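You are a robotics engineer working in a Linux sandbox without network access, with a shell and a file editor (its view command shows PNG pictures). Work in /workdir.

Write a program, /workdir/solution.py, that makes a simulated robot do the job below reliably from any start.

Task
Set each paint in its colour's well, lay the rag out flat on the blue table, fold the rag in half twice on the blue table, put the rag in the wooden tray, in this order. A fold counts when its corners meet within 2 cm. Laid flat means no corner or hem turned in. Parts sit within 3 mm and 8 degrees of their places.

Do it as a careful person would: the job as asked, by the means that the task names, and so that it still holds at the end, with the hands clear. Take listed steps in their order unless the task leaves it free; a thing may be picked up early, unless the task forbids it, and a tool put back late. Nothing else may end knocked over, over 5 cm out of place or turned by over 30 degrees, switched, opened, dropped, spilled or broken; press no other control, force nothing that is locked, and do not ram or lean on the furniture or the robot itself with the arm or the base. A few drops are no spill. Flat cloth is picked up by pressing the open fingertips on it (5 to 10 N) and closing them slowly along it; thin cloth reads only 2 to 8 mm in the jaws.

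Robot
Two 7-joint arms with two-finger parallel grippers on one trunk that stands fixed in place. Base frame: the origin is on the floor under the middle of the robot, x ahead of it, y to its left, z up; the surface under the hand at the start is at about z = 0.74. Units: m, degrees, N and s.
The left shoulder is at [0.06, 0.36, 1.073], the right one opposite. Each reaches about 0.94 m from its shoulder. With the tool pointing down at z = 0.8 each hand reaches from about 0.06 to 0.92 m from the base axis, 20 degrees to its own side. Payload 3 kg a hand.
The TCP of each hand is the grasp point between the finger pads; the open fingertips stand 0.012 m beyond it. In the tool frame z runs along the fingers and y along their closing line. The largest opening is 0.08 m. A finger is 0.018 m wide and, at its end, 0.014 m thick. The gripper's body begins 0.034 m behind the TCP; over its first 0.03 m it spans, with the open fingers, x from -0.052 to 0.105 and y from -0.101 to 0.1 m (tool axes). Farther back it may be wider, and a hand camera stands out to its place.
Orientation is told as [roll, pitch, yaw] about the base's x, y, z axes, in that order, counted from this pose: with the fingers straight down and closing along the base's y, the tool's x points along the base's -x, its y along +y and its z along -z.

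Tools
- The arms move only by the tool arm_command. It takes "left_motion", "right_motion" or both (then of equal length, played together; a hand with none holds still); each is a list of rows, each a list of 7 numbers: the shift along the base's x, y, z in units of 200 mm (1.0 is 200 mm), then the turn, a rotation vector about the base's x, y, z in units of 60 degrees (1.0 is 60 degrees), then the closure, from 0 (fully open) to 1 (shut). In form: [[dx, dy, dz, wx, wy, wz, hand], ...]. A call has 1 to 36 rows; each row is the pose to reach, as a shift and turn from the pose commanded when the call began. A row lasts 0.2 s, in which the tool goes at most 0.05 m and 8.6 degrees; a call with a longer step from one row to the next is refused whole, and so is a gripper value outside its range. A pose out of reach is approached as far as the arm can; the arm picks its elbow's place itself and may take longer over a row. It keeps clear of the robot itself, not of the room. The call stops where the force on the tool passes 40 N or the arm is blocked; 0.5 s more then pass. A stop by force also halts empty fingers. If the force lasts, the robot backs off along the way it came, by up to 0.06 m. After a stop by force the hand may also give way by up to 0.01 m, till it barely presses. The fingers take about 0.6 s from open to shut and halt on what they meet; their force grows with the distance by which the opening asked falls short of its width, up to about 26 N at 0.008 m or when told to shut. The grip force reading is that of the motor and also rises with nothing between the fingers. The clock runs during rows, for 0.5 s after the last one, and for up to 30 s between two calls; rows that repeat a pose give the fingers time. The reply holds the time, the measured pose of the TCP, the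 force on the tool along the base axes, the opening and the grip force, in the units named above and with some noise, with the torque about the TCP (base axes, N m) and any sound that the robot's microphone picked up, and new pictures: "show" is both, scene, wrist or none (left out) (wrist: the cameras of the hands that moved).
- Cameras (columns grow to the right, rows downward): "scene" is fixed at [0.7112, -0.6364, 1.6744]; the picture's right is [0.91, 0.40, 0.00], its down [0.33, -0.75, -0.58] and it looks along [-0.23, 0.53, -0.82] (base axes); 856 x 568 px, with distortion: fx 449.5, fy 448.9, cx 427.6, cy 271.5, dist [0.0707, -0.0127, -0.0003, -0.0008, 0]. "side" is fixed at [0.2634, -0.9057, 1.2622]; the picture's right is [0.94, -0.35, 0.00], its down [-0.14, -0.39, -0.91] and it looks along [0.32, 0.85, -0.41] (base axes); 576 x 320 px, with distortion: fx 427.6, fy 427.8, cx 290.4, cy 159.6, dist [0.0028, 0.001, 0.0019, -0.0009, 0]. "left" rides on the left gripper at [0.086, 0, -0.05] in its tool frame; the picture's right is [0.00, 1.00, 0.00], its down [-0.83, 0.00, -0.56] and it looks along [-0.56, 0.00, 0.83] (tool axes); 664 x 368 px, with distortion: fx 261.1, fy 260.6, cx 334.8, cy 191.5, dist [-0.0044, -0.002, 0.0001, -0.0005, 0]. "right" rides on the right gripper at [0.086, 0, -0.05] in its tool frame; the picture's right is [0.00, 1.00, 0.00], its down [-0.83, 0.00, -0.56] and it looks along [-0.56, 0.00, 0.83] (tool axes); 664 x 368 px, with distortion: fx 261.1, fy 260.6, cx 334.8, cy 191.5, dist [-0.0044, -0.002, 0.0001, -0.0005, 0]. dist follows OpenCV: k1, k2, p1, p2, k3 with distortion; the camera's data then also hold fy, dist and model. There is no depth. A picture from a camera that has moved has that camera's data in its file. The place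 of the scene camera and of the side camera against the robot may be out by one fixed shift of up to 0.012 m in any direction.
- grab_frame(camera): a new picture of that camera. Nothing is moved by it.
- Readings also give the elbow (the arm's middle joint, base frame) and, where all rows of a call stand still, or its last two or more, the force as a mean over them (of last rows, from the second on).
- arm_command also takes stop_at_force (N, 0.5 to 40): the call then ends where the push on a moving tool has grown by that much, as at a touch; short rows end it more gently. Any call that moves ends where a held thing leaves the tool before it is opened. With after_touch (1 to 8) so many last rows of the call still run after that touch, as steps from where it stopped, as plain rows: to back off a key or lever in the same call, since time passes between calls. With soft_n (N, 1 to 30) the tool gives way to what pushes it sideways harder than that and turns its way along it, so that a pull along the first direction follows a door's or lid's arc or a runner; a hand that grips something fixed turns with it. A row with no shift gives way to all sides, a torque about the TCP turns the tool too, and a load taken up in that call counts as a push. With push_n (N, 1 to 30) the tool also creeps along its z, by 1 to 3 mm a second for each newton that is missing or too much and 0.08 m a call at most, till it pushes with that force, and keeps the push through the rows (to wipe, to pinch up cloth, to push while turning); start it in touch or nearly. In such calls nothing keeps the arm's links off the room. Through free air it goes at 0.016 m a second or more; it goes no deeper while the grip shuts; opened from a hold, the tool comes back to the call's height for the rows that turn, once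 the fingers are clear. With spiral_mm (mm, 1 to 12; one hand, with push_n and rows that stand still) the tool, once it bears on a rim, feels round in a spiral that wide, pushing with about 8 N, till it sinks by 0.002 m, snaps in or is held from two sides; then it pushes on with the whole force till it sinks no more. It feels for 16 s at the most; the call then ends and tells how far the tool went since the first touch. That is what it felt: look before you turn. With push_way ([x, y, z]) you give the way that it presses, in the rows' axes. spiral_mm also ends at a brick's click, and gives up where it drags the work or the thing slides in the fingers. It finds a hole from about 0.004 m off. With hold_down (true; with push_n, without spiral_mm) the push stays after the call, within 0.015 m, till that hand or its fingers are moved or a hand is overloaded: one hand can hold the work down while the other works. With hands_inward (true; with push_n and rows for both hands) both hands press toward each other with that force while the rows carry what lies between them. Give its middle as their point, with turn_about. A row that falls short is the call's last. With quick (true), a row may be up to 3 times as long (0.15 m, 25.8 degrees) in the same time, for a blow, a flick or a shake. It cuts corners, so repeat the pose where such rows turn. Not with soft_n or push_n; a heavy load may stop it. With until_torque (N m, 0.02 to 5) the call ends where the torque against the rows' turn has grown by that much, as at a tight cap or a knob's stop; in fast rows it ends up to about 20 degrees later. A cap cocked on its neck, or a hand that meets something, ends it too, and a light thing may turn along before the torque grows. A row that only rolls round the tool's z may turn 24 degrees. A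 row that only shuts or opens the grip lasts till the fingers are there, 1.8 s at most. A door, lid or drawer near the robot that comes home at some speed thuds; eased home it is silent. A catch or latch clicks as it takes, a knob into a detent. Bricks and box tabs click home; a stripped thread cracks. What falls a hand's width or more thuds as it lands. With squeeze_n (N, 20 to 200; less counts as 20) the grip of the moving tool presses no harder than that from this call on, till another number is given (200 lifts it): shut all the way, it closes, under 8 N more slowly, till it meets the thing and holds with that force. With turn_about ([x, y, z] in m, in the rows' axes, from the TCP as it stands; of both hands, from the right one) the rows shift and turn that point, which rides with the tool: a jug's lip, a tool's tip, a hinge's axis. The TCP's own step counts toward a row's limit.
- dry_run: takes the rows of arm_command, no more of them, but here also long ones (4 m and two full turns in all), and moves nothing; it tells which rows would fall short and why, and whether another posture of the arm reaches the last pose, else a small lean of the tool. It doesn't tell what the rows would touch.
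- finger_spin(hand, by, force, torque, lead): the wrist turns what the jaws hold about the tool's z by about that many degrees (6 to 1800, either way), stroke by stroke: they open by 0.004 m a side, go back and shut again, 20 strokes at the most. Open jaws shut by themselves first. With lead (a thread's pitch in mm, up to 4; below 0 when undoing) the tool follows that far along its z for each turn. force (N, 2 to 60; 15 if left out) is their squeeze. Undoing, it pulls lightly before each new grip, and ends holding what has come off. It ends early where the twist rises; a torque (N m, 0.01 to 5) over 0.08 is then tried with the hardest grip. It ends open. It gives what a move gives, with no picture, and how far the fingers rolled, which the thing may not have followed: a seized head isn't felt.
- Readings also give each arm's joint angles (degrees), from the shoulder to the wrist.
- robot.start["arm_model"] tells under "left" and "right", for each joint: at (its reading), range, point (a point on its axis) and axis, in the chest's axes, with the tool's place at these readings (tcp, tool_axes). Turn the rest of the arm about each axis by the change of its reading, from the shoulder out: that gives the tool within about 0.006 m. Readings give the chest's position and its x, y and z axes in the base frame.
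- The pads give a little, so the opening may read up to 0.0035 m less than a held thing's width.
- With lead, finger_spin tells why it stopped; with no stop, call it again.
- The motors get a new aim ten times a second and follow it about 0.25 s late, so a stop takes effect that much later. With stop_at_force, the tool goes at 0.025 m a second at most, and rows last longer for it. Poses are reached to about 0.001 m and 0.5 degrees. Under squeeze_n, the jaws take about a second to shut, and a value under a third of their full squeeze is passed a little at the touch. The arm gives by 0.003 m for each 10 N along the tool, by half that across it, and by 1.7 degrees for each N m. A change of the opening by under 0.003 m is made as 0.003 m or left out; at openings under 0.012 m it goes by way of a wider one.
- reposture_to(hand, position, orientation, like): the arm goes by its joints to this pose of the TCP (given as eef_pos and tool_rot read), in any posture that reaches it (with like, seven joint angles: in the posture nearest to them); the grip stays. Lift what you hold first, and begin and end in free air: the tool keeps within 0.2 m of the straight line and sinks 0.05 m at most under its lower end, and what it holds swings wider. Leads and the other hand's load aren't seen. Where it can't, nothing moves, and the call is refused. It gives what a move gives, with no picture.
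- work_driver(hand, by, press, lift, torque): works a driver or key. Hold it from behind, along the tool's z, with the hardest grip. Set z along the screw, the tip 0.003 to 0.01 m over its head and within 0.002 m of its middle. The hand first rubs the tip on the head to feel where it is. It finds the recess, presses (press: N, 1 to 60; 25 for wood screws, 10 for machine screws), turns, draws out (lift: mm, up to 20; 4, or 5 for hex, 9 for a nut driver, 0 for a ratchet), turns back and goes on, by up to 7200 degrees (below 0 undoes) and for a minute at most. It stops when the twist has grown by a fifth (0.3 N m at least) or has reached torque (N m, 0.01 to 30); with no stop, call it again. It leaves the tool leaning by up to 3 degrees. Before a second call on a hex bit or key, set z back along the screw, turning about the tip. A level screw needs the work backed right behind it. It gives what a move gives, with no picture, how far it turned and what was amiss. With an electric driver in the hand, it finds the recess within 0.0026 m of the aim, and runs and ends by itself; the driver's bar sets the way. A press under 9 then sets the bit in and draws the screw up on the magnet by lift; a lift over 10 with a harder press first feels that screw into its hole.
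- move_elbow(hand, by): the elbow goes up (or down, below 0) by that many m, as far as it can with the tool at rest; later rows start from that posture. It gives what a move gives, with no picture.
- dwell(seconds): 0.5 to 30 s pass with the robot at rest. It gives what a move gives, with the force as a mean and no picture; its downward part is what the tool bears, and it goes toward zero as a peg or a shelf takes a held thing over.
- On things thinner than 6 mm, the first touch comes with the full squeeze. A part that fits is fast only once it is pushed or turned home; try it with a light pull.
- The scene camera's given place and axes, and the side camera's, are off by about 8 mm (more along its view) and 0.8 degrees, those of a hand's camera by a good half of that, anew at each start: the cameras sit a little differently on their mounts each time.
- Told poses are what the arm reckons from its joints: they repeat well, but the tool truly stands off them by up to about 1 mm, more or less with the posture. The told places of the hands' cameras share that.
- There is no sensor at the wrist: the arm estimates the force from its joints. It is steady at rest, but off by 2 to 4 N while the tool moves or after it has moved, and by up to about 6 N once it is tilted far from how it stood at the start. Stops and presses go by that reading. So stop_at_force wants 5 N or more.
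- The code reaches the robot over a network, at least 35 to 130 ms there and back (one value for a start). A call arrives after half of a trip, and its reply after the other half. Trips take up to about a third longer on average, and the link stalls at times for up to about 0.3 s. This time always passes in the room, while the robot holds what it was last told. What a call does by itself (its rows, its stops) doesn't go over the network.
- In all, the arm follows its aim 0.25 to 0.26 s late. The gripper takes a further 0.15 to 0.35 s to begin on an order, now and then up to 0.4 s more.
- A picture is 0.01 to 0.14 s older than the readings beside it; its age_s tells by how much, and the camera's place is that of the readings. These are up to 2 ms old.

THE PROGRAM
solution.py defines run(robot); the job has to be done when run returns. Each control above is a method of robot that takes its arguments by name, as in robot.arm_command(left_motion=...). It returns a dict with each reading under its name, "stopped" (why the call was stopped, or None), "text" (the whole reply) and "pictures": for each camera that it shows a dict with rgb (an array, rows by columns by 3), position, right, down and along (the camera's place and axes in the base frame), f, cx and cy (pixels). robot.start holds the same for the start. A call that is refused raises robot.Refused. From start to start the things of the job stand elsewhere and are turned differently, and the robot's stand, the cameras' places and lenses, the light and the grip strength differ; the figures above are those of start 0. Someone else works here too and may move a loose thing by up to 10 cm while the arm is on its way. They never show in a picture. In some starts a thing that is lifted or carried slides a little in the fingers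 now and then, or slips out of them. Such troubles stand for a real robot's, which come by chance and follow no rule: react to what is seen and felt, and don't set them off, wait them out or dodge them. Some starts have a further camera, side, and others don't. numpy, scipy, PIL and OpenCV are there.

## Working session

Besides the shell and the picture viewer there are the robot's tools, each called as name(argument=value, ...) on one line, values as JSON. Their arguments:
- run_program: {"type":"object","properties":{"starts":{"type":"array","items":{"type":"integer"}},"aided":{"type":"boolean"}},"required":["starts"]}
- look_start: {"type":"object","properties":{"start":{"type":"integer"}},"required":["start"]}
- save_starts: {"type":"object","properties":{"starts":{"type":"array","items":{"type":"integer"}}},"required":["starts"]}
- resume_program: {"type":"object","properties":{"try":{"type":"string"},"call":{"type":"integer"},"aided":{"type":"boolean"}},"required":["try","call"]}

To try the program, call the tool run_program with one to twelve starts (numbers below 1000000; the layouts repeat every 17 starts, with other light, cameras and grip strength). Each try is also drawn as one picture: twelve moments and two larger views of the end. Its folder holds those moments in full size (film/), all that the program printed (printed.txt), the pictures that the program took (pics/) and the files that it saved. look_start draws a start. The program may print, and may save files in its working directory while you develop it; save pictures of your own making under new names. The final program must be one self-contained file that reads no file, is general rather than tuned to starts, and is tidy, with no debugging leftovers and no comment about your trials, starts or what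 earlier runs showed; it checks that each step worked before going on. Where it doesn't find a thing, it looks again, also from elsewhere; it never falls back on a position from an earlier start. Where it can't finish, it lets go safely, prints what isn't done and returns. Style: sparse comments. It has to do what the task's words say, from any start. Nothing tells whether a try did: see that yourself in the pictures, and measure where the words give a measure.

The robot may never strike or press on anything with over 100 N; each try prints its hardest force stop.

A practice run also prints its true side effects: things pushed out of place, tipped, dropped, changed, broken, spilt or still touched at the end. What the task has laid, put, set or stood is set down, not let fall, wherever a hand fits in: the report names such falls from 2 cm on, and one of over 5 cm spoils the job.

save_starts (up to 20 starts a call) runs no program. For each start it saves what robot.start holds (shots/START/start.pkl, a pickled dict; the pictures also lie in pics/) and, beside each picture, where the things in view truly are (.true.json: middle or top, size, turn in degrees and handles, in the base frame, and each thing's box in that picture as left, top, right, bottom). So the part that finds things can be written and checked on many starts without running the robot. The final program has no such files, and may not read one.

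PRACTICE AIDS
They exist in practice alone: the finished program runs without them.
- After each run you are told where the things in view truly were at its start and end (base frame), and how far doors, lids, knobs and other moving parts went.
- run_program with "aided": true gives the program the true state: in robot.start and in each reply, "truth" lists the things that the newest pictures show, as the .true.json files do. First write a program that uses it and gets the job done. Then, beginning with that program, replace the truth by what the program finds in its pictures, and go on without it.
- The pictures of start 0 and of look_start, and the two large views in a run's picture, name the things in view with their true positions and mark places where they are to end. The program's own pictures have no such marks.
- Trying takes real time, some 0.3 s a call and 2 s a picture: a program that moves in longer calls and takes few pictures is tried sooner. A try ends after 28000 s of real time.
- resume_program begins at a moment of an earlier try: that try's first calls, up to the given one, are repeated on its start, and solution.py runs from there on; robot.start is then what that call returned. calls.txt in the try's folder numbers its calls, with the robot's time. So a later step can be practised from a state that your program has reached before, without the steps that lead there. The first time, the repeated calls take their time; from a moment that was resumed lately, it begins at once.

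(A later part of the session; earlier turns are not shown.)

View /workdir/dev/a.png

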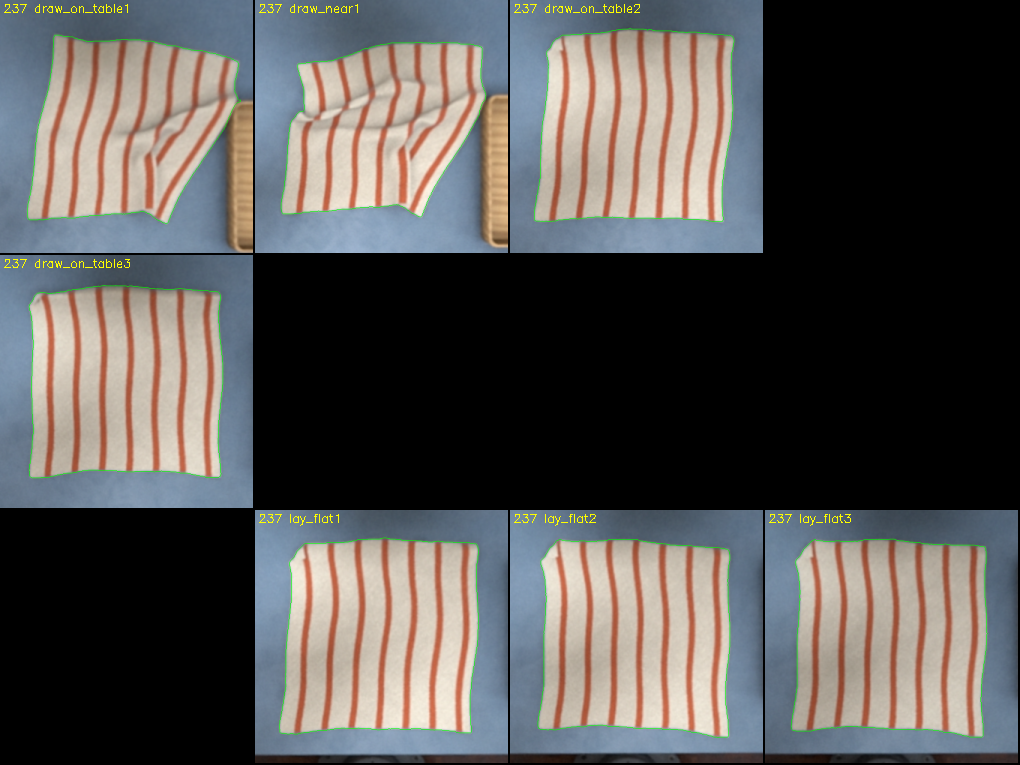

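```bash
cd /workdir && cat mk.sh && wc -l src/*.py && cat src/core.py && cat src/main.py
```

```text
#!/bin/bash
# mk.sh devfile | mk.sh final
cd /workdir; S="src/core.py src/see.py src/patch.py src/paints.py src/table.py src/cloth.py"
if [ $1 = final ]; then cat $S src/main.py | grep -v '^ *log(' > solution.py; else cat $S src/main.py dev/spy.py dev/hook.py dev/$1.py > solution.py; fi
python -m pyflakes solution.py 2>/dev/null; python -c "import ast;ast.parse(open('/workdir/solution.py').read())"
  525 src/cloth.py
  237 src/core.py
   29 src/main.py
  238 src/paints.py
   67 src/patch.py
   60 src/see.py
  126 src/table.py
 1282 total
"""Sets the paints in their wells, lays the rag flat, folds it twice and puts it in the wooden tray."""
import itertools

import cv2
import numpy as np
from scipy.optimize import least_squares
from scipy.spatial.transform import Rotation

cv2.setNumThreads(1)

HANDS = ('left', 'right')
SIDE = {'left': 1, 'right': -1}
OTHER = {'left': 'right', 'right': 'left'}
SHOULDER = {'left': np.array([0.06, 0.36, 1.073]), 'right': np.array([0.06, -0.36, 1.073])}
CAMERA_MOUNT = np.array([0.086, 0.0, -0.05])
CAMERA_PITCH = 34.0
SIGHT = np.array([-0.47, 0.0, 0.88])
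TABLE_Z = 0.74
OPEN = 0.08
FINGERTIP = 0.012
FINGER_HULL = [(x, y, z) for x in (-0.012, 0.012) for y, z in ((-0.002, 0.014), (0.018, 0.014), (0.034, -0.05), (-0.002, -0.05))]
FULL_STRETCH = 0.703
ASIDE = np.array([0.45, 0.42])
ORDINARY_POSTURE = [-5, -15, 0, 145, 0, 50, -60]


class Trouble(Exception):
    """A step can't be done."""


def way(angle):
    return np.array([np.cos(np.radians(angle)), np.sin(np.radians(angle))])


def frame(angle):
    return np.array([way(angle), way(angle + 90)])


def bearing(v):
    return float(np.degrees(np.arctan2(v[1], v[0])))


def unit(v):
    return v / max(np.linalg.norm(v), 1e-9)


def wrap(angle, period=360.0):
    return (angle + period / 2) % period - period / 2


def at(xy, z):
    return np.array([xy[0], xy[1], z])


def facing(yaw, pitch=0.0, roll=0.0):
    """Tool axes. The fingers close across the yaw; the camera is on the side opposite to it."""
    return Rotation.from_euler('xyz', [roll, pitch, yaw], degrees=True).as_matrix() @ np.diag([-1.0, 1.0, -1.0])


def tipped(axes, toward, angle):
    """The axes with the fingers swung toward a bearing."""
    return Rotation.from_rotvec(at(way(toward - 90), 0) * angle, degrees=True).as_matrix() @ axes


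def stretch(hand, point, axes):
    """Distance from the shoulder to the wrist."""
    z = axes[:, 2]
    d = point - 0.207 * z - SHOULDER[hand]
    return np.linalg.norm(d - 0.088 * unit(d - (d @ z) * z))


def within_reach(hand, point, axes):
    """The axes, swung outward no more than the reach demands."""
    out = bearing(point - SHOULDER[hand])
    leaning = axes
    for angle in np.arange(0.5, 45, 0.5):
        if stretch(hand, point, leaning) < FULL_STRETCH:
            break
        leaning = tipped(axes, out, angle)
    return leaning


def free_yaw(hand, point):
    """The yaw at the middle of the wrist's range."""
    return bearing(point[:2] - SHOULDER[hand][:2]) + (45 if hand == 'right' else -45)


def yaw_margin(hand, point, yaw):
    """Degrees left to the wrist's stop."""
    return 164 - abs(wrap(yaw - free_yaw(hand, point)))


def angle_between(a, b):
    return np.degrees(np.arccos(np.clip((np.trace(a @ b.T) - 1) / 2, -1, 1)))


def between(hand, start, goal, count):
    """Poses on the way to a goal, turning the way round that the wrist can go."""
    def numbers(point, axes, opening):
        roll, pitch, yaw = Rotation.from_matrix(axes @ facing(0)).as_euler('xyz', degrees=True)
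        middle = free_yaw(hand, point)
        return np.r_[point, middle + wrap(yaw - middle), pitch, roll, opening]
    a, b = numbers(*start), numbers(*goal)
    steps = [a + (b - a) * (i + 1) / count for i in range(count)]
    return [(s[:3], within_reach(hand, s[:3], facing(*s[3:6])), s[6]) for s in steps]


class Rig:
    """The two arms, moved through way points (position, axes, opening); None keeps a value."""

    def __init__(self, robot):
        self.robot = robot
        self.reply = robot.start
        self.opening = {h: OPEN for h in HANDS}
        self.camera_error = {h: np.zeros(6) for h in HANDS}

    def place(self, hand):
        return np.array(self.reply[hand + '_eef_pos'], float)

    def axes(self, hand):
        roll, pitch, yaw = self.reply[hand + '_tool_rot']
        return facing(yaw, pitch, roll)

    def gap(self, hand):
        return self.reply[hand + '_finger_gap']

    def rows(self, paths, step, count):
        now = {h: (self.place(h), self.axes(h), self.opening[h]) for h in paths}
        rows = {h: [] for h in paths}
        for points in zip(*paths.values()):
            goal = {h: [old if new is None else new for new, old in zip(point, now[h])] for h, point in zip(paths, points)}
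            n = max([count] + [int(np.ceil(np.linalg.norm(goal[h][0] - now[h][0]) / step)) for h in paths])
            for _ in range(8):
                part = {h: between(h, now[h], goal[h], n) for h in paths}
                turn = max(angle_between(a[1], b[1]) for h in paths for a, b in zip([now[h]] + part[h], part[h]))
                if turn < 8.3:
                    break
                n = max(n + 1, int(n * min(turn / 8.3, 2)))
            for h in paths:
                rows[h] += part[h]
                now[h] = part[h][-1]
        return rows

    def motion(self, hand, poses):
        here, axes = self.place(hand), self.axes(hand)
        return [np.r_[(p - here) / 0.2, Rotation.from_matrix(a @ axes.T).as_rotvec(degrees=True) / 60,
                      np.clip(1 - opening / OPEN, 0, 1)].tolist() for p, a, opening in poses]

    def move(self, step=0.045, count=1, rest=0, **options):
        """Returns whether all rows ran."""
        paths = {h: options.pop(h) for h in HANDS if h in options}
        rows = self.rows({h: p if isinstance(p, list) else [p] for h, p in paths.items()}, step, count)
        rows = {h: r + r[-1:] * rest for h, r in rows.items()}
        total = len(next(iter(rows.values())))
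        size = int(np.ceil(total / np.ceil(total / 36)))
        for first in range(0, total, size):
            motion = {h + '_motion': self.motion(h, r[first:first + size]) for h, r in rows.items()}
            self.opening.update({h: r[first:first + size][-1][2] for h, r in rows.items()})
            self.reply = self.robot.arm_command(**motion, **options)
            if self.reply['stopped'] or 'out of reach' in self.reply['text']:
                return False
        return True

    def shift(self, hands, by, opening=None, **options):
        return self.move(**{h: (self.place(h) + by, None, opening) for h in hands}, **options)

    def grip(self, hands, opening, **options):
        return self.move(**{h: (None, None, opening) for h in hands}, **options)

    def raise_elbow(self, hand):
        try:
            self.reply = self.robot.move_elbow(hand=hand, by=0.2)
        except self.robot.Refused:
            pass

    def reposture(self, hand, point, axes, like):
        turn = Rotation.from_matrix(axes @ facing(0)).as_euler('xyz', degrees=True)
        try:
            self.reply = self.robot.reposture_to(hand=hand, position=point.tolist(), orientation=turn.tolist(), like=like)
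        except self.robot.Refused:
            log('REFUSED reposture', hand)
            return False
        return not self.reply['stopped']

    def view(self, hand):
        view = View(self.robot.grab_frame(camera=hand)['pictures'][hand], self.camera_error[hand])
        for side in (1, -1):
            finger = [(x, side * (self.gap(hand) / 2 + y), z) for x, y, z in FINGER_HULL]
            view.hide(self.place(hand) + finger @ self.axes(hand).T)
        return view

    def look(self, hand, spot, height, yaw, forward=0.0, opening=OPEN):
        """A picture of a spot on the table; the camera looks down and some degrees forward."""
        spot = np.asarray(spot)
        for lean in range(45):
            axes = tipped(facing(yaw, CAMERA_PITCH - forward), bearing(spot - SHOULDER[hand][:2]), lean)
            sight = axes @ SIGHT
            point = at(spot, TABLE_Z) + sight * height / sight[2] - axes @ CAMERA_MOUNT
            if stretch(hand, point, axes) < FULL_STRETCH:
                break
        self.travel(hand, point, axes, opening)
        return self.view(hand)

    def travel(self, hand, point, axes, opening=None, over=0.84):
        """To a pose, keeping above a height on the way; an arm that runs into a joint's end is unwound."""
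        here = self.place(hand)
        path = [(point, axes, opening)]
        if here[2] < over - 0.005:
            path.insert(0, (at(here, over), None, None))
        if point[2] < over - 0.005:
            path.insert(-1, (at(point, over), axes, opening))
        if not self.move(**{hand: path}, rest=1) and not self.reply['stopped']:
            self.reposture(hand, at(point, max(point[2], 0.9)), axes, ORDINARY_POSTURE)
            self.move(**{hand: (point, axes, opening)}, rest=1)

    def stand_aside(self, hand):
        """Parks a hand above its own side of the table, in the ordinary posture."""
        point, axes = at(ASIDE * [1, SIDE[hand]], 1.0), facing(-60 * SIDE[hand])
        if np.linalg.norm(self.place(hand) - point) > 0.02:
            self.travel(hand, point, axes)
        if np.abs(np.subtract(self.reply[hand + '_joint angles'], ORDINARY_POSTURE)).max() > 40:
            self.reposture(hand, point, axes, ORDINARY_POSTURE)

    def holds(self, hands):
        return all(self.gap(hand) > self.opening[hand] + 0.001 for hand in hands)

    def clear_away(self):
        """Sets down what the hands hold, opens them and takes them up in the ordinary posture."""
        for hand in HANDS:
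            if self.holds([hand]) and self.place(hand)[2] > 0.79:
                self.move(**{hand: (at(self.place(hand), 0.76), None, None)}, stop_at_force=6)
        for hand in HANDS:
            self.grip([hand], min(max(self.gap(hand) + 0.014, 0.04), OPEN), rest=2)
        # One arm may bar the other's way up until it has gone aside.
        for hand in 2 * HANDS:
            if self.place(hand)[2] > 0.89 or self.move(**{hand: (at(self.place(hand), 0.9), None, None)}, step=0.025):
                self.reposture(hand, at(ASIDE * [1, SIDE[hand]], 1.0), facing(-60 * SIDE[hand]), ORDINARY_POSTURE)


STEPS = ('set the paints in their wells', 'lay the rag flat', 'fold the rag twice', 'put the rag in the wooden tray')


def attempt(rig, work):
    try:
        work()
    except (Trouble, rig.robot.Refused) as trouble:
        print('Stopped:', trouble)
        log('TROUBLE', trouble)
        rig.clear_away()
        return False
    return True


def run(robot):
    rig, done = Rig(robot), []
    painter, folder = Painter(rig), Folder(rig)
    rig.stand_aside('right')
    if attempt(rig, painter.set_all):
        done.append(STEPS[0])
        attempt(rig, lambda: folder.fold_and_stow(painter.palette, done))
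    if folder.tray and folder.tray.home and not attempt(rig, lambda: folder.tray.slide(*folder.tray.home)):
        print("Not done: the wooden tray isn't back in its place")
    for hand in HANDS:
        rig.stand_aside(hand)
    missing = [step for step in STEPS if step not in done]
    print('Not done: ' + ', '.join(missing) if missing else 'Done')
```

```bash
cd /workdir && cat src/cloth.py
```

```text
RIM_GRIP = (0.116, 0.766)
TRAY_SPOTS = np.array([[0.58, -0.1], [0.58, -0.4], [0.75, -0.2], [0.45, -0.2], [0.58, 0.1]])
RAG_SPOTS = np.array([[0.58, 0.1], [0.72, 0.15], [0.45, 0.1], [0.58, -0.15], [0.58, 0.35]])
LEANING_REACH = 0.845
HEM_OVERHANG = 0.023
GRIP_Z = 0.756
CRAMPED_EDGE = 0.28
CORNER_OVERHANG = 0.031
LEFT_INSETS = (0.035, 0.06, 0.045)
SCOOP_POSTURE = [30, 15, 15, 130, -140, 25, 70]
SCOOP_SWINGS = (42, 38, 34, 30, 27, 24, 22, 20, 19, 18, 17, 15)


def closing(side, angle=0.0, pitch=0.0, swing=0.0):
    """Axes that close along a bearing, with the camera on its 'left' or 'right' side."""
    return tipped(facing(angle - 90 * SIDE[side], pitch), angle, swing)


def by_tip(tip, axes, opening=None):
    return tip - FINGERTIP * axes[:, 2], axes, opening


def upright_reach(hand, spot):
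    return stretch(hand, at(spot, 0.75), closing(hand)) < FULL_STRETCH - 0.004


def nearer_hand(spot):
    return 'left' if spot[1] > 0 else 'right'


def beyond_reach(spot):
    """How far a spot lies past what either hand can touch when it leans."""
    return max(np.linalg.norm(spot - SHOULDER[nearer_hand(spot)][:2]) - LEANING_REACH, 0)


class Tray:
    """The wooden tray, slid by its rim with the right hand; angle is the bearing of that rim."""

    def __init__(self, rig):
        self.rig = rig
        self.middle = TRAY_SPOTS[0]
        self.angle = -90.0
        self.home = None
        self.find()

    def find(self):
        self.rig.stand_aside('left')
        for spot in [self.middle, *TRAY_SPOTS]:
            for _ in range(2):
                view = self.rig.look('right', spot, 0.4, 0)
                found = Plan(view, RIM_Z).tray()
                if not found:
                    break
                self.middle = found[0]
                self.angle += wrap(found[1] - self.angle, 90)
                if np.linalg.norm(self.middle - spot) < 0.08:
                    return view
                spot = self.middle
        raise Trouble("the wooden tray wasn't found")

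    def hand_pose(self, middle, angle, rise=0.0):
        return at(middle + RIM_GRIP[0] * way(angle), RIM_GRIP[1] + rise), facing(angle + 90), None

    def slide(self, goal, angle):
        rig = self.rig
        for _ in range(5):
            self.find()
            self.home = self.home or (self.middle, self.angle)
            if np.linalg.norm(self.middle - goal) < 0.02 and abs(self.angle - angle) < 8:
                return
            rig.travel('right', *self.hand_pose(self.middle, self.angle, 0.034)[:2], 0.04)
            if rig.move(right=self.hand_pose(self.middle, self.angle), stop_at_force=8):
                rig.grip(['right'], 0, rest=2, squeeze_n=60)
                if rig.gap('right') > 0.001:
                    rig.move(right=self.hand_pose(goal, angle, 0.001), step=0.025, rest=1)
                    self.middle, self.angle = goal, angle
            rig.grip(['right'], 0.035, rest=1)
            rig.shift(['right'], [0, 0, 0.08])
        raise Trouble("the wooden tray couldn't be slid")


class Folder:
    """Lays the rag flat, folds it twice and puts it in the tray.

    Hems are slid over the table's near edge, where the fingers can take all layers by their faces.
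    """

    def __init__(self, rig):
        self.rig = rig
        self.palette = self.tray = self.rag = self.edge = self.end = self.lane = None
        self.shaken = False

    def make_room(self):
        """Finds the table's near edge and a lane to work in, and slides the tray to the table's right end."""
        rig = self.rig
        self.tray = Tray(rig)
        self.end = end = self.table_limit('right', 1, [(self.tray.middle[0], y) for y in (-0.42, -0.65, -0.2)], 0.4)
        rig.stand_aside('right')
        self.lane = max(min(np.clip(0, end + 0.48, end + 0.58), self.palette.border()[:, 1].min() - 0.2), end + 0.46)
        self.edge = self.table_limit('left', 0, [(x, self.lane) for x in (0.42, 0.28, 0.6)], 0.4)
        self.edge = self.table_limit('left', 0, [(self.edge + d, self.lane) for d in (0, 0.04)], 0.2)
        log('N table', I(self.edge), 'lane', I(self.lane), 'end', I(end))
        x = self.edge + 0.42 if self.edge < CRAMPED_EDGE else max(self.edge + 0.21, 0.5)
        self.tray.slide(np.array([x, end + 0.14]), -90.0)

    def table_limit(self, hand, axis, spots, height):
        for spot in spots:
            limit = Plan(self.rig.look(hand, np.array(spot), height, 0), TABLE_Z).table_limit(axis)
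            if limit is not None and abs(limit - spot[axis]) < 0.7 * height:
                return limit
        raise Trouble("the table's edge wasn't found")

    def look(self, spot=None, height=0.46):
        """The outline of the part of the rag that lies on the table."""
        for spot in [self.rag.middle if spot is None else spot, *RAG_SPOTS]:
            for _ in range(3):
                hand = 'left' if spot[1] > self.lane - 0.25 else 'right'
                self.rig.stand_aside(OTHER[hand])
                plan = Plan(self.rig.look(hand, spot, height, 0), RAG_Z)
                mask = plan.rag([self.palette.border()])
                if not mask.any():
                    break
                self.rag = plan.outline(mask)
                if self.rag:
                    return self.rag
                spot, height = plan.grid[mask].mean(0) + [0.02, 0], min(height + 0.06, 0.56)
        raise Trouble("the rag wasn't found")

    def touch(self, hand, point, axes):
        """Lowers the fingertips until they feel the table."""
        for _ in range(3):
            self.rig.move(**{hand: (point - [0, 0, 0.008], axes, None)}, stop_at_force=6)
            if self.rig.place(hand)[2] < point[2] + 0.009 + 0.02 * np.linalg.norm(axes[:2, 2]):
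                return
        raise Trouble('the fingertips met something above the table')

    def stand(self, left, right, opening, push, angle=0.0):
        """Sets the fingertips of both hands on the cloth."""
        rig, poses = self.rig, {}
        for hand, spot in zip(HANDS, (left, right)):
            out = 0.006 * unit(spot - SHOULDER[hand][:2])
            poses[hand] = by_tip(at(spot, 0.741), within_reach(hand, at(spot + out, 0.745), closing(hand, angle)))[:2]
            if rig.place(hand)[2] < 0.84:
                rig.move(**{hand: (at(rig.place(hand), 0.86), None, None)})
        rig.move(**{h: (at(p[:2] + 0.03 * SIDE[h] * way(angle + 90), 0.86), a, opening) for h, (p, a) in poses.items()})
        for hand in HANDS:
            rig.raise_elbow(hand)
        rig.move(**{h: [(at(p, z), a, opening) for z in (0.81, 0.775)] for h, (p, a) in poses.items()}, rest=1)
        for hand in HANDS:
            self.touch(hand, *poses[hand])
        rig.shift(HANDS, [1e-5, 0, 0], rest=1, push_n=push)

    def drag(self, starts, ends):
        """Slides two spots of the cloth along the table under shut fingertips."""
        rig = self.rig
        self.stand(*starts, 0.0, 4)
        goals = {h: (rig.place(h) + at(b - a, 0), None, None) for h, a, b in zip(HANDS, starts, ends)}
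        rig.move(**goals, step=0.015, count=4, rest=2, push_n=4)
        rig.shift(HANDS, [0, 0, 0.06], step=0.02)

    def push(self, start, end, axes, opening, turn=0.0, hand='right', spread=0.0):
        """Slides, turns or spreads the cloth under the fingertips of one hand."""
        rig = self.rig
        rig.stand_aside(OTHER[hand])
        point = by_tip(at(start, 0.741), axes)[0]
        rig.travel(hand, at(point, 0.785), axes, opening)
        self.touch(hand, point, axes)
        turned = Rotation.from_euler('z', turn, degrees=True).as_matrix() @ axes
        goal = rig.place(hand) + at(end - start, -0.0005)
        rig.move(**{hand: (goal, turned, opening + spread)}, step=0.012, count=3, rest=1, push_n=4, push_way=[0, 0, -1])
        rig.shift([hand], [0, 0, 0.06], step=0.02)

    def pull(self, start, end):
        """Draws one spot of the cloth along with the nearer hand."""
        def farther(hand):
            return max((p - SHOULDER[hand][:2] for p in (start, end)), key=np.linalg.norm)
        hand = min(HANDS, key=lambda h: np.linalg.norm(farther(h)))
        out = farther(hand)
        spot = SHOULDER[hand][:2] + out + 0.012 * unit(out)
        self.push(start, end, within_reach(hand, at(spot, 0.745), facing(bearing(out) - 60 * SIDE[hand])), 0.0, 0, hand)

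    def draw_on_table(self):
        """Draws the rag off the near edge and into the lane."""
        rag = self.look(self.rag.middle if self.rag else RAG_SPOTS[0])
        for _ in range(3):
            shift = np.array([0.08 * (rag.points[:, 0].min() < self.edge + 0.004), max(self.lane - 0.05 - rag.middle[1], 0)])
            if shift.max() < 0.07:
                return
            self.pull(rag.middle, rag.middle + shift)
            rag = self.look(rag.middle + shift)

    def draw_near(self):
        """Brings the far corners within reach of the upright hands."""
        for _ in range(6):
            for hand, toward, inset in (('right', -110, (-0.03, 0.02)), ('left', 180, (-0.07, -0.025))):
                corner = self.rag.corner(45 * SIDE[hand])
                grip = corner - [0.018, 0.012 * SIDE[hand]]
                far = next((d for d in np.arange(0, 0.25, 0.005) if upright_reach(hand, grip + d * way(toward))), 0.25)
                if far:
                    spot = min(np.linspace(corner + inset, self.rag.middle, 10), key=beyond_reach)
                    shift = (far + 0.015) * way(toward)
                    self.pull(spot, spot + np.maximum(shift, [self.edge + 0.07 - self.rag.middle[0], -1]))
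                    self.look()
                    break
            else:
                return
        raise Trouble("the rag couldn't be brought within reach")

    def let_go(self):
        """Opens the hands and lifts them clear."""
        self.rig.grip(HANDS, 0.044, count=2, rest=1)
        self.rig.shift(HANDS, [0, 0, 0.07], step=0.02)

    def carry_hem(self, stations, **options):
        """Moves both hands through (middle, bearing, width, height)."""
        return self.rig.move(**{h: [(at(middle + SIDE[h] * width / 2 * way(angle + 90), z), closing(h, angle), None)
                                    for middle, angle, width, z in stations] for h in HANDS}, **options)

    def shake_out(self):
        """Hangs the rag up by its far corners and lays it down from the near hem on."""
        rig = self.rig
        left, right = self.rag.corner(45), self.rag.corner(-45)
        angle = bearing(left - right) - 90
        left, right = left + [-0.018, -0.012] @ frame(angle), right + [-0.018, 0.012] @ frame(angle)
        self.stand(left, right, 0.044, 7, angle)
        rig.shift(HANDS, [1e-5, 0, 0], 0.013, count=6, push_n=7)
        rig.grip(HANDS, 0, rest=2, push_n=7, squeeze_n=26)
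        if rig.holds(HANDS):
            hem = np.array([max(np.clip(self.edge + 0.08, 0.4, 0.535), self.edge + 0.035), self.lane])
            width = RAG_SIZE - 0.026
            start = np.r_[(left + right) / 2, angle, np.linalg.norm(left - right)]
            stations = []
            for share, back, z in ((0, 0.005, 0.79), (0.1, 0.05, 0.92), (0.4, 0.06, 1.052), (1, 0, 1.072)):
                now = start + share * (np.r_[hem - [0.03, 0], 0, width] - start)
                stations.append((now[:2] - back * way(now[2]), now[2], now[3], z))
            self.carry_hem(stations, step=0.03, rest=3)
            self.carry_hem([(hem + [x, 0], 0, width, z) for x, z in (
                (-0.02, 1.052), (0.06, 0.952), (0.2, 0.83), (0.26, 0.78), (0.295, 0.759))], step=0.025, rest=1)
            self.rag.middle, self.shaken = hem + [RAG_SIZE / 2, 0], True
        self.let_go()

    def drag_hem(self, x, inset):
        """Draws the near hem straight and square to a line."""
        near = self.rag.corners()[:2]
        half = min(np.linalg.norm(near[0] - near[1]) + 0.008, RAG_SIZE - 0.001) / 2
        insets = np.array([[inset, -0.018], [inset, 0.018]])
        y = self.rag.corners()[:, 1].mean()
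        self.drag(near + insets, [[x, y + half], [x, y - half]] + insets)
        self.rag.middle = np.array([x + RAG_SIZE / 2, y])

    def smooth(self, corners, diagonal):
        """Draws two opposite corners apart."""
        ends = self.rag.corners()[corners]
        apart = np.outer([1, -1], unit(ends[0] - ends[1]))
        gain = np.clip(diagonal - np.linalg.norm(ends[0] - ends[1]), 0.004, 0.04)
        self.drag(ends - 0.02 * apart, ends + (gain / 2 - 0.02) * apart)

    def iron(self):
        """Sweeps out a tuck in a hem with one fingertip while the other, a little lower, pins the cloth."""
        for _ in range(2):
            depth, spot, angle = self.rag.dent()
            log('N dent', I(depth))
            if depth < 0.0035:
                return
            out = self.rag.heading(angle) + 90 * np.sign((spot - self.rag.middle) @ way(angle + 90))
            start, hand = spot - 0.025 * way(out), nearer_hand(spot)
            axes = within_reach(hand, at(spot + 0.01 * unit(spot), 0.745), tipped(closing(hand, wrap(out, 180)), out, 2))
            self.push(start, start + 0.031 * way(out), axes, 0.0, 0, hand, 0.056)
            self.look()

    def lies_flat(self, slack):
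        """Whether the outline is a full square, with no corner or hem missing."""
        corners = self.rag.corners()
        sides = np.roll(corners, -1, 0) - corners
        lengths = np.linalg.norm(sides, axis=1)
        inside = [(self.rag.points - c) @ way(bearing(side) + 90) for c, side in zip(corners, sides)]
        return (np.abs(lengths - RAG_SIZE).max() < slack and np.min(inside, 0).max() < slack
                and self.rag.area > RAG_SIZE * (RAG_SIZE - slack))

    def lay_flat(self):
        self.draw_on_table()
        for attempt in range(6):
            if not self.shaken or attempt == 2 or not self.lies_flat(0.04):
                self.draw_near()
                self.shake_out()
                self.draw_on_table()
            if self.lies_flat(0.04):
                self.drag_hem(max(self.rag.corners()[:2, 0].mean() - 0.05, self.edge + 0.018), 0.03)
                for corners, diagonal in (([3, 1], 0.456), ([0, 2], 0.448)):
                    self.look()
                    self.smooth(corners, diagonal)
                self.look()
                self.iron()
                if self.lies_flat(0.014):
                    return
        raise Trouble("the rag doesn't lie flat")

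    def in_reach(self, poses):
        motion = {h + '_motion': self.rig.motion(h, [p[h] for p in poses]) for h in poses[0]}
        return 'short' not in self.rig.robot.dry_run(**motion)['text']

    def follow(self, poses, **options):
        return self.rig.move(**{h: [p[h] for p in poses] for h in poses[0]}, **options)

    def scoop(self, spots, overhangs, thickness, pitch=0.0, angle=0.0):
        """Takes the overhanging cloth by its faces, at spots on the table's edge; angle points into the table."""
        rig = self.rig

        def pose(hand, x, z, opening, swing, apart=0.0):
            """Places the lower fingertip; x counts from the table's edge and z from its top."""
            x, z = (x, z) + opening / 2 * way(swing)
            return by_tip(at(spots[hand] + [x, SIDE[hand] * apart] @ frame(angle), TABLE_Z + z),
                          closing('left' if angle else hand, angle, pitch, swing), opening)

        def stroke(hand, low):
            depth, high = min(0.032, 0.078 * np.sin(np.radians(low)) - thickness), min(45, low + 12)
            outside = -overhangs[hand] - 0.012
            under = min(-0.009, (depth + 0.002) * np.tan(np.radians(low)) - overhangs[hand] + 0.001)
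            return [pose(hand, *station) for station in (
                (outside, 0.04, 0.078, low), (outside, -depth, 0.078, low), (under, -depth, 0.078, low),
                (under + 0.001, -0.005, 0.055, 0.7 * low + 0.3 * high), (0.6 * under, 0.006, 0.035, 0.3 * low + 0.7 * high),
                (0.001, 0.009 + 0.0004 * (45 - high), 0.02, high))]
        inside = 0.05 if angle else 0.57 - self.edge
        ready = {h: pose(h, inside, 0.14, 0.066, 45, 0.05) for h in spots}
        for hand in HANDS:
            rig.stand_aside(hand)
        self.follow([{h: pose(h, inside, 0.16, 0.066, 0, 0.05) for h in spots}])
        if not all(rig.reposture(h, *ready[h][:2], ORDINARY_POSTURE if angle else SCOOP_POSTURE) for h in spots):
            rig.clear_away()
            return False
        # The nearer the edge is to the robot's body, the less the fingers can swing and the shallower they reach.
        for low in SCOOP_SWINGS:
            path = [dict(zip(spots, step)) for step in zip(*(stroke(h, low) for h in spots))]
            if self.in_reach([{h: (p - [0, 0, 0.003], a, o) for h, (p, a, o) in step.items()} for step in path]):
                break
        else:
            raise Trouble("the hands can't get under the table's edge")
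        log('N low', low, I(list(overhangs.values())))
        if self.follow(path[:1]) and self.follow(path[1:3], step=0.018, rest=1) and self.follow(path[3:], count=2, rest=1):
            rig.grip(spots, 0, rest=1, squeeze_n=26)
            if rig.holds(spots):
                return True
            self.follow(path[:2:-1], count=2)
        self.follow([path[1], path[0], ready], step=0.02)
        rig.clear_away()
        return False

    def far_corner(self, hand, view, near):
        """Where a close view shows the far corner on a hand's side."""
        plan = Plan(view, RAG_Z)
        points = plan.grid[opened(plan.pale, 5) & (np.abs(plan.grid - near).max(-1) < 0.03)]
        return extreme(points, 45 * SIDE[hand]) if len(points) > 200 else near

    def align_cameras(self):
        """Makes the right camera agree with the left one on the far right corner."""
        rig, corner = self.rig, self.rag.corner(-45)
        rig.stand_aside('left')
        view = rig.look('right', corner - [0.06, 0], 0.14, 90, 10)
        off = corner - self.far_corner('right', view, corner)
        log('N align', I(off))
        if np.linalg.norm(off) < 0.015:
            rig.camera_error['right'][:3] += view.axes.T @ at(off, 0)

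    def turn_over(self, overhangs, allowance, pitch, swing):
        """Lays the held hem on the far one; each hand with an overhang watches the far corner on its side."""
        rig = self.rig
        near = {h: self.rag.corner(135 * SIDE[h]) for h in overhangs}
        far = {h: self.rag.corner(45 * SIDE[h]) for h in overhangs}
        tips = {h: rig.place(h) + FINGERTIP * rig.axes(h)[:, 2] for h in HANDS}
        grips = {h: tip[1] for h, tip in tips.items()}
        # A grip that ended higher has less of the hem in the jaws.
        along, across = allowance[0] + tips['right'][2] - GRIP_Z, allowance[1]
        # A far hem that is out of reach is towed nearer by the held one.
        tow = np.clip(far['right'][0] - max(0.69, self.edge + 0.205), 0, 0.12)
        far = {h: corner - [0.8 * tow, 0] for h, corner in far.items()}

        def carry(xs, y, stations, step=0.02):
            poses = [{h: by_tip([xs.get(h, xs['right']) + x, grips[h] + y, TABLE_Z + z], closing(h, 0, pitch, lean))
                      for h in HANDS} for x, z, lean in stations]
            return self.follow(poses, step=step, rest=1) and rig.holds(HANDS)

        def target():
            return {h: far[h][0] - overhangs[h] + along for h in far}, across + np.mean([far[h][1] - near[h][1] for h in far])
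        if (carry({'right': self.edge}, 0, ((0.012 - 0.4 * tow, 0.052, 40), (0.06 - tow, 0.105, 22)))
                and carry(*target(), ((-0.176, 0.115, 10), (-0.116, 0.12, 0), (-0.061, 0.088, -18), (-0.034, 0.06, -swing)))):
            far = {h: self.far_corner(h, rig.view(h), corner) for h, corner in far.items()}
            log('N far', [I(c - [self.edge, 0]) for c in far.values()], I(list(overhangs.values())))
            self.rag.middle = far['right'] + [-0.08, (grips['left'] - grips['right']) / 2 + 0.02]
            if carry(*target(), ((-0.01, 0.036, -swing),), 0.012):
                rig.grip(HANDS, 0.04, count=2, rest=1)
                rig.shift(HANDS, [0.018, 0, 0.005], step=0.01)
                rig.shift(HANDS, [0, 0, 0.07], step=0.02)
                return True
        carry({'right': self.edge}, 0, ((0.06, 0.105, 22), (0.005, 0.025, 30)))
        rig.clear_away()
        return False

    def measures(self, width, length):
        """Whether the outline has the size of the folded rag; the folds' bulges add to it."""
        excess = np.sort(self.rag.size(self.rag.heading(0))) - [width, length]
        return excess.min() > -0.02 and excess.max() < 0.028

    def overhangs(self, lengths):
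        """How far each side of the cloth hangs over the near edge, told from its far corner."""
        return self.edge - (self.rag.corners()[[3, 2], 0] - lengths)

    def first_fold(self, left_inset):
        lengths = np.subtract(*self.rag.corners()[[[3, 2], [0, 1]], 0])
        self.drag_hem(self.edge - HEM_OVERHANG, 0.05)
        for _ in range(3):
            corners, overhangs = self.look().corners(), self.overhangs(lengths)
            if np.abs(overhangs - HEM_OVERHANG).max() < 0.009:
                break
            spots = corners[:2] + [[0.05, -0.018], [0.05, 0.018]]
            self.drag(spots, spots + np.outer(np.clip(overhangs - HEM_OVERHANG, -0.03, 0.03), [1, 0]))
        else:
            return False
        self.align_cameras()
        spots = {'left': (self.edge, corners[0, 1] - left_inset), 'right': (self.edge, corners[1, 1] + 0.013)}
        overhangs = dict(zip(HANDS, overhangs))
        if not (self.scoop(spots, overhangs, 0.005) and self.turn_over(overhangs, (0.001, 0.0005), 0, 30)):
            return False
        self.look()
        return self.measures(RAG_SIZE / 2, RAG_SIZE)

    def second_fold(self):
        """Turns the strip end on, with its hems to the right, and folds it like the whole rag."""
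        angle, middle = self.rag.heading(90), np.array([max(self.edge + 0.19, 0.5), self.lane])
        for _ in range(3):
            self.push(self.rag.middle, middle, facing(angle - 90), OPEN, -angle)
            angle = self.look(middle).heading(0)
            if not self.measures(RAG_SIZE / 2, RAG_SIZE):
                break
            corners = self.rag.corners(angle)
            lengths, end = np.linalg.norm(corners[[3, 2]] - corners[:2], axis=1), corners[:2].mean(0)
            if self.edge < CRAMPED_EDGE:
                # A shallow scoop would crumple a corner that hangs out farther than the other.
                angle = bearing(corners[0] - corners[1]) - 90
            self.push(end + 0.06 * way(angle), np.array([self.edge - HEM_OVERHANG + 0.06, end[1]]), facing(angle), OPEN, -angle)
            y = self.look([self.edge + 0.14, end[1]]).corner(-135)[1]
            left, right = self.overhangs(lengths)
            spots = {'left': (self.edge, y + 0.135), 'right': (self.edge, y + 0.015)}
            if (abs(right - HEM_OVERHANG) < 0.012
                    and self.scoop(spots, {'left': 0.7 * left + 0.3 * right, 'right': right}, 0.006, -12)
                    and self.turn_over({'right': right}, (0, -0.005), -12, 24)):
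                self.look(height=0.32)
                return self.measures(RAG_SIZE / 2, RAG_SIZE / 2)
            angle = self.look().heading(0)
        return False

    def pick_brink(self):
        """A spot on the table's edge where the fingers can reach deep, and the bearing from it into the table."""
        if self.edge >= CRAMPED_EDGE:
            return np.array([self.edge, self.lane - 0.05]), 0.0
        self.rig.stand_aside('left')
        x = self.edge + 0.14
        return np.array([x, self.table_limit('right', 1, [(x, self.end + d) for d in (0, 0.04)], 0.2)]), 90.0

    def take_square(self, brink, inward):
        """Turns the loose corners to a spot on the table's edge and takes them there."""
        angle, middle = self.rag.heading(90) + 45, brink + 0.15 * way(inward)
        for _ in range(3):
            self.push(self.rag.middle, middle, facing(angle), 0.07, inward - angle)
            angle = self.look(middle, 0.32).heading(inward + 45) - 45
            if not self.measures(RAG_SIZE / 2, RAG_SIZE / 2):
                break
            spot = self.rag.corner(angle + 180) + 0.072 * way(angle)
            self.push(spot, brink + (0.072 - CORNER_OVERHANG) * way(inward), facing(angle), 0.06, inward - angle)
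            self.tray.find()
            inside, along = frame(inward) @ (self.look(brink + 0.08 * way(inward), 0.32).points - brink).T
            along = along[inside < 0.004]
            if len(along) and self.scoop({'right': brink + (along.min() + along.max()) / 2 * way(inward + 90)},
                                         {'right': CORNER_OVERHANG - 0.004}, 0.009, 0, inward):
                return True
            angle = self.look().heading(inward + 45) - 45
        return False

    def lay_in_tray(self, inward):
        """Hangs the folded rag from its corner and lays it along the tray's diagonal."""
        rig, angle, side = self.rig, 135 + self.tray.angle, 'left' if inward else 'right'
        grip = rig.place('right')[:2]

        def carry(poses, step, rest=1):
            return rig.move(right=poses, step=step, rest=rest) and rig.holds(['right'])

        def over_tray(*stations):
            return [(at(self.tray.middle + x * way(angle), z), closing(side, angle, 0, lean), None) for x, z, lean in stations]
        lift = [(at(grip + x * way(inward), z), closing(side, inward, 0, lean), None)
                for x, z, lean in ((0.005, 0.815, 45), (0.04, 0.915, 22), (0.12, 1.025, 0))]
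        if carry(lift, 0.02) and carry(over_tray((0.11, 1.005, 0)), 0.025, 2):
            rig.raise_elbow('right')
            carry(over_tray((0.11, 0.957, 5), (0.04, 0.921, 20), (-0.03, 0.855, 27), (-0.08, 0.792, 27)), 0.015)
            rig.grip(['right'], 0.04, count=2, rest=1)
            rig.shift(['right'], at(-0.018 * way(angle), 0.006), step=0.01)
            rig.shift(['right'], [0, 0, 0.08], step=0.02)
            return True
        rig.clear_away()
        return False

    def in_tray(self):
        plan = Plan(self.tray.find(), 0.748)
        self.rag = plan.outline(plan.rag())
        return bool(self.rag and self.measures(RAG_SIZE / 2, RAG_SIZE / 2)
                    and np.abs((self.rag.points - self.tray.middle) @ frame(self.tray.angle).T).max() < TRAY_SIZE / 2)

    def fold_and_stow(self, palette, done):
        """Begins again from the flat rag when a fold fails; done lists the steps that hold."""
        self.palette = palette
        self.make_room()
        for left_inset in LEFT_INSETS:
            del done[1:]
            self.lay_flat()
            done.append(STEPS[1])
            if self.first_fold(left_inset) and self.second_fold():
                done.append(STEPS[2])
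                brink, inward = self.pick_brink()
                if self.take_square(brink, inward) and self.lay_in_tray(inward):
                    break
        else:
            raise Trouble("the rag didn't come through the folds and the carrying")
        if not self.in_tray():
            raise Trouble("the rag doesn't lie folded inside the tray")
        done.append(STEPS[3])
```

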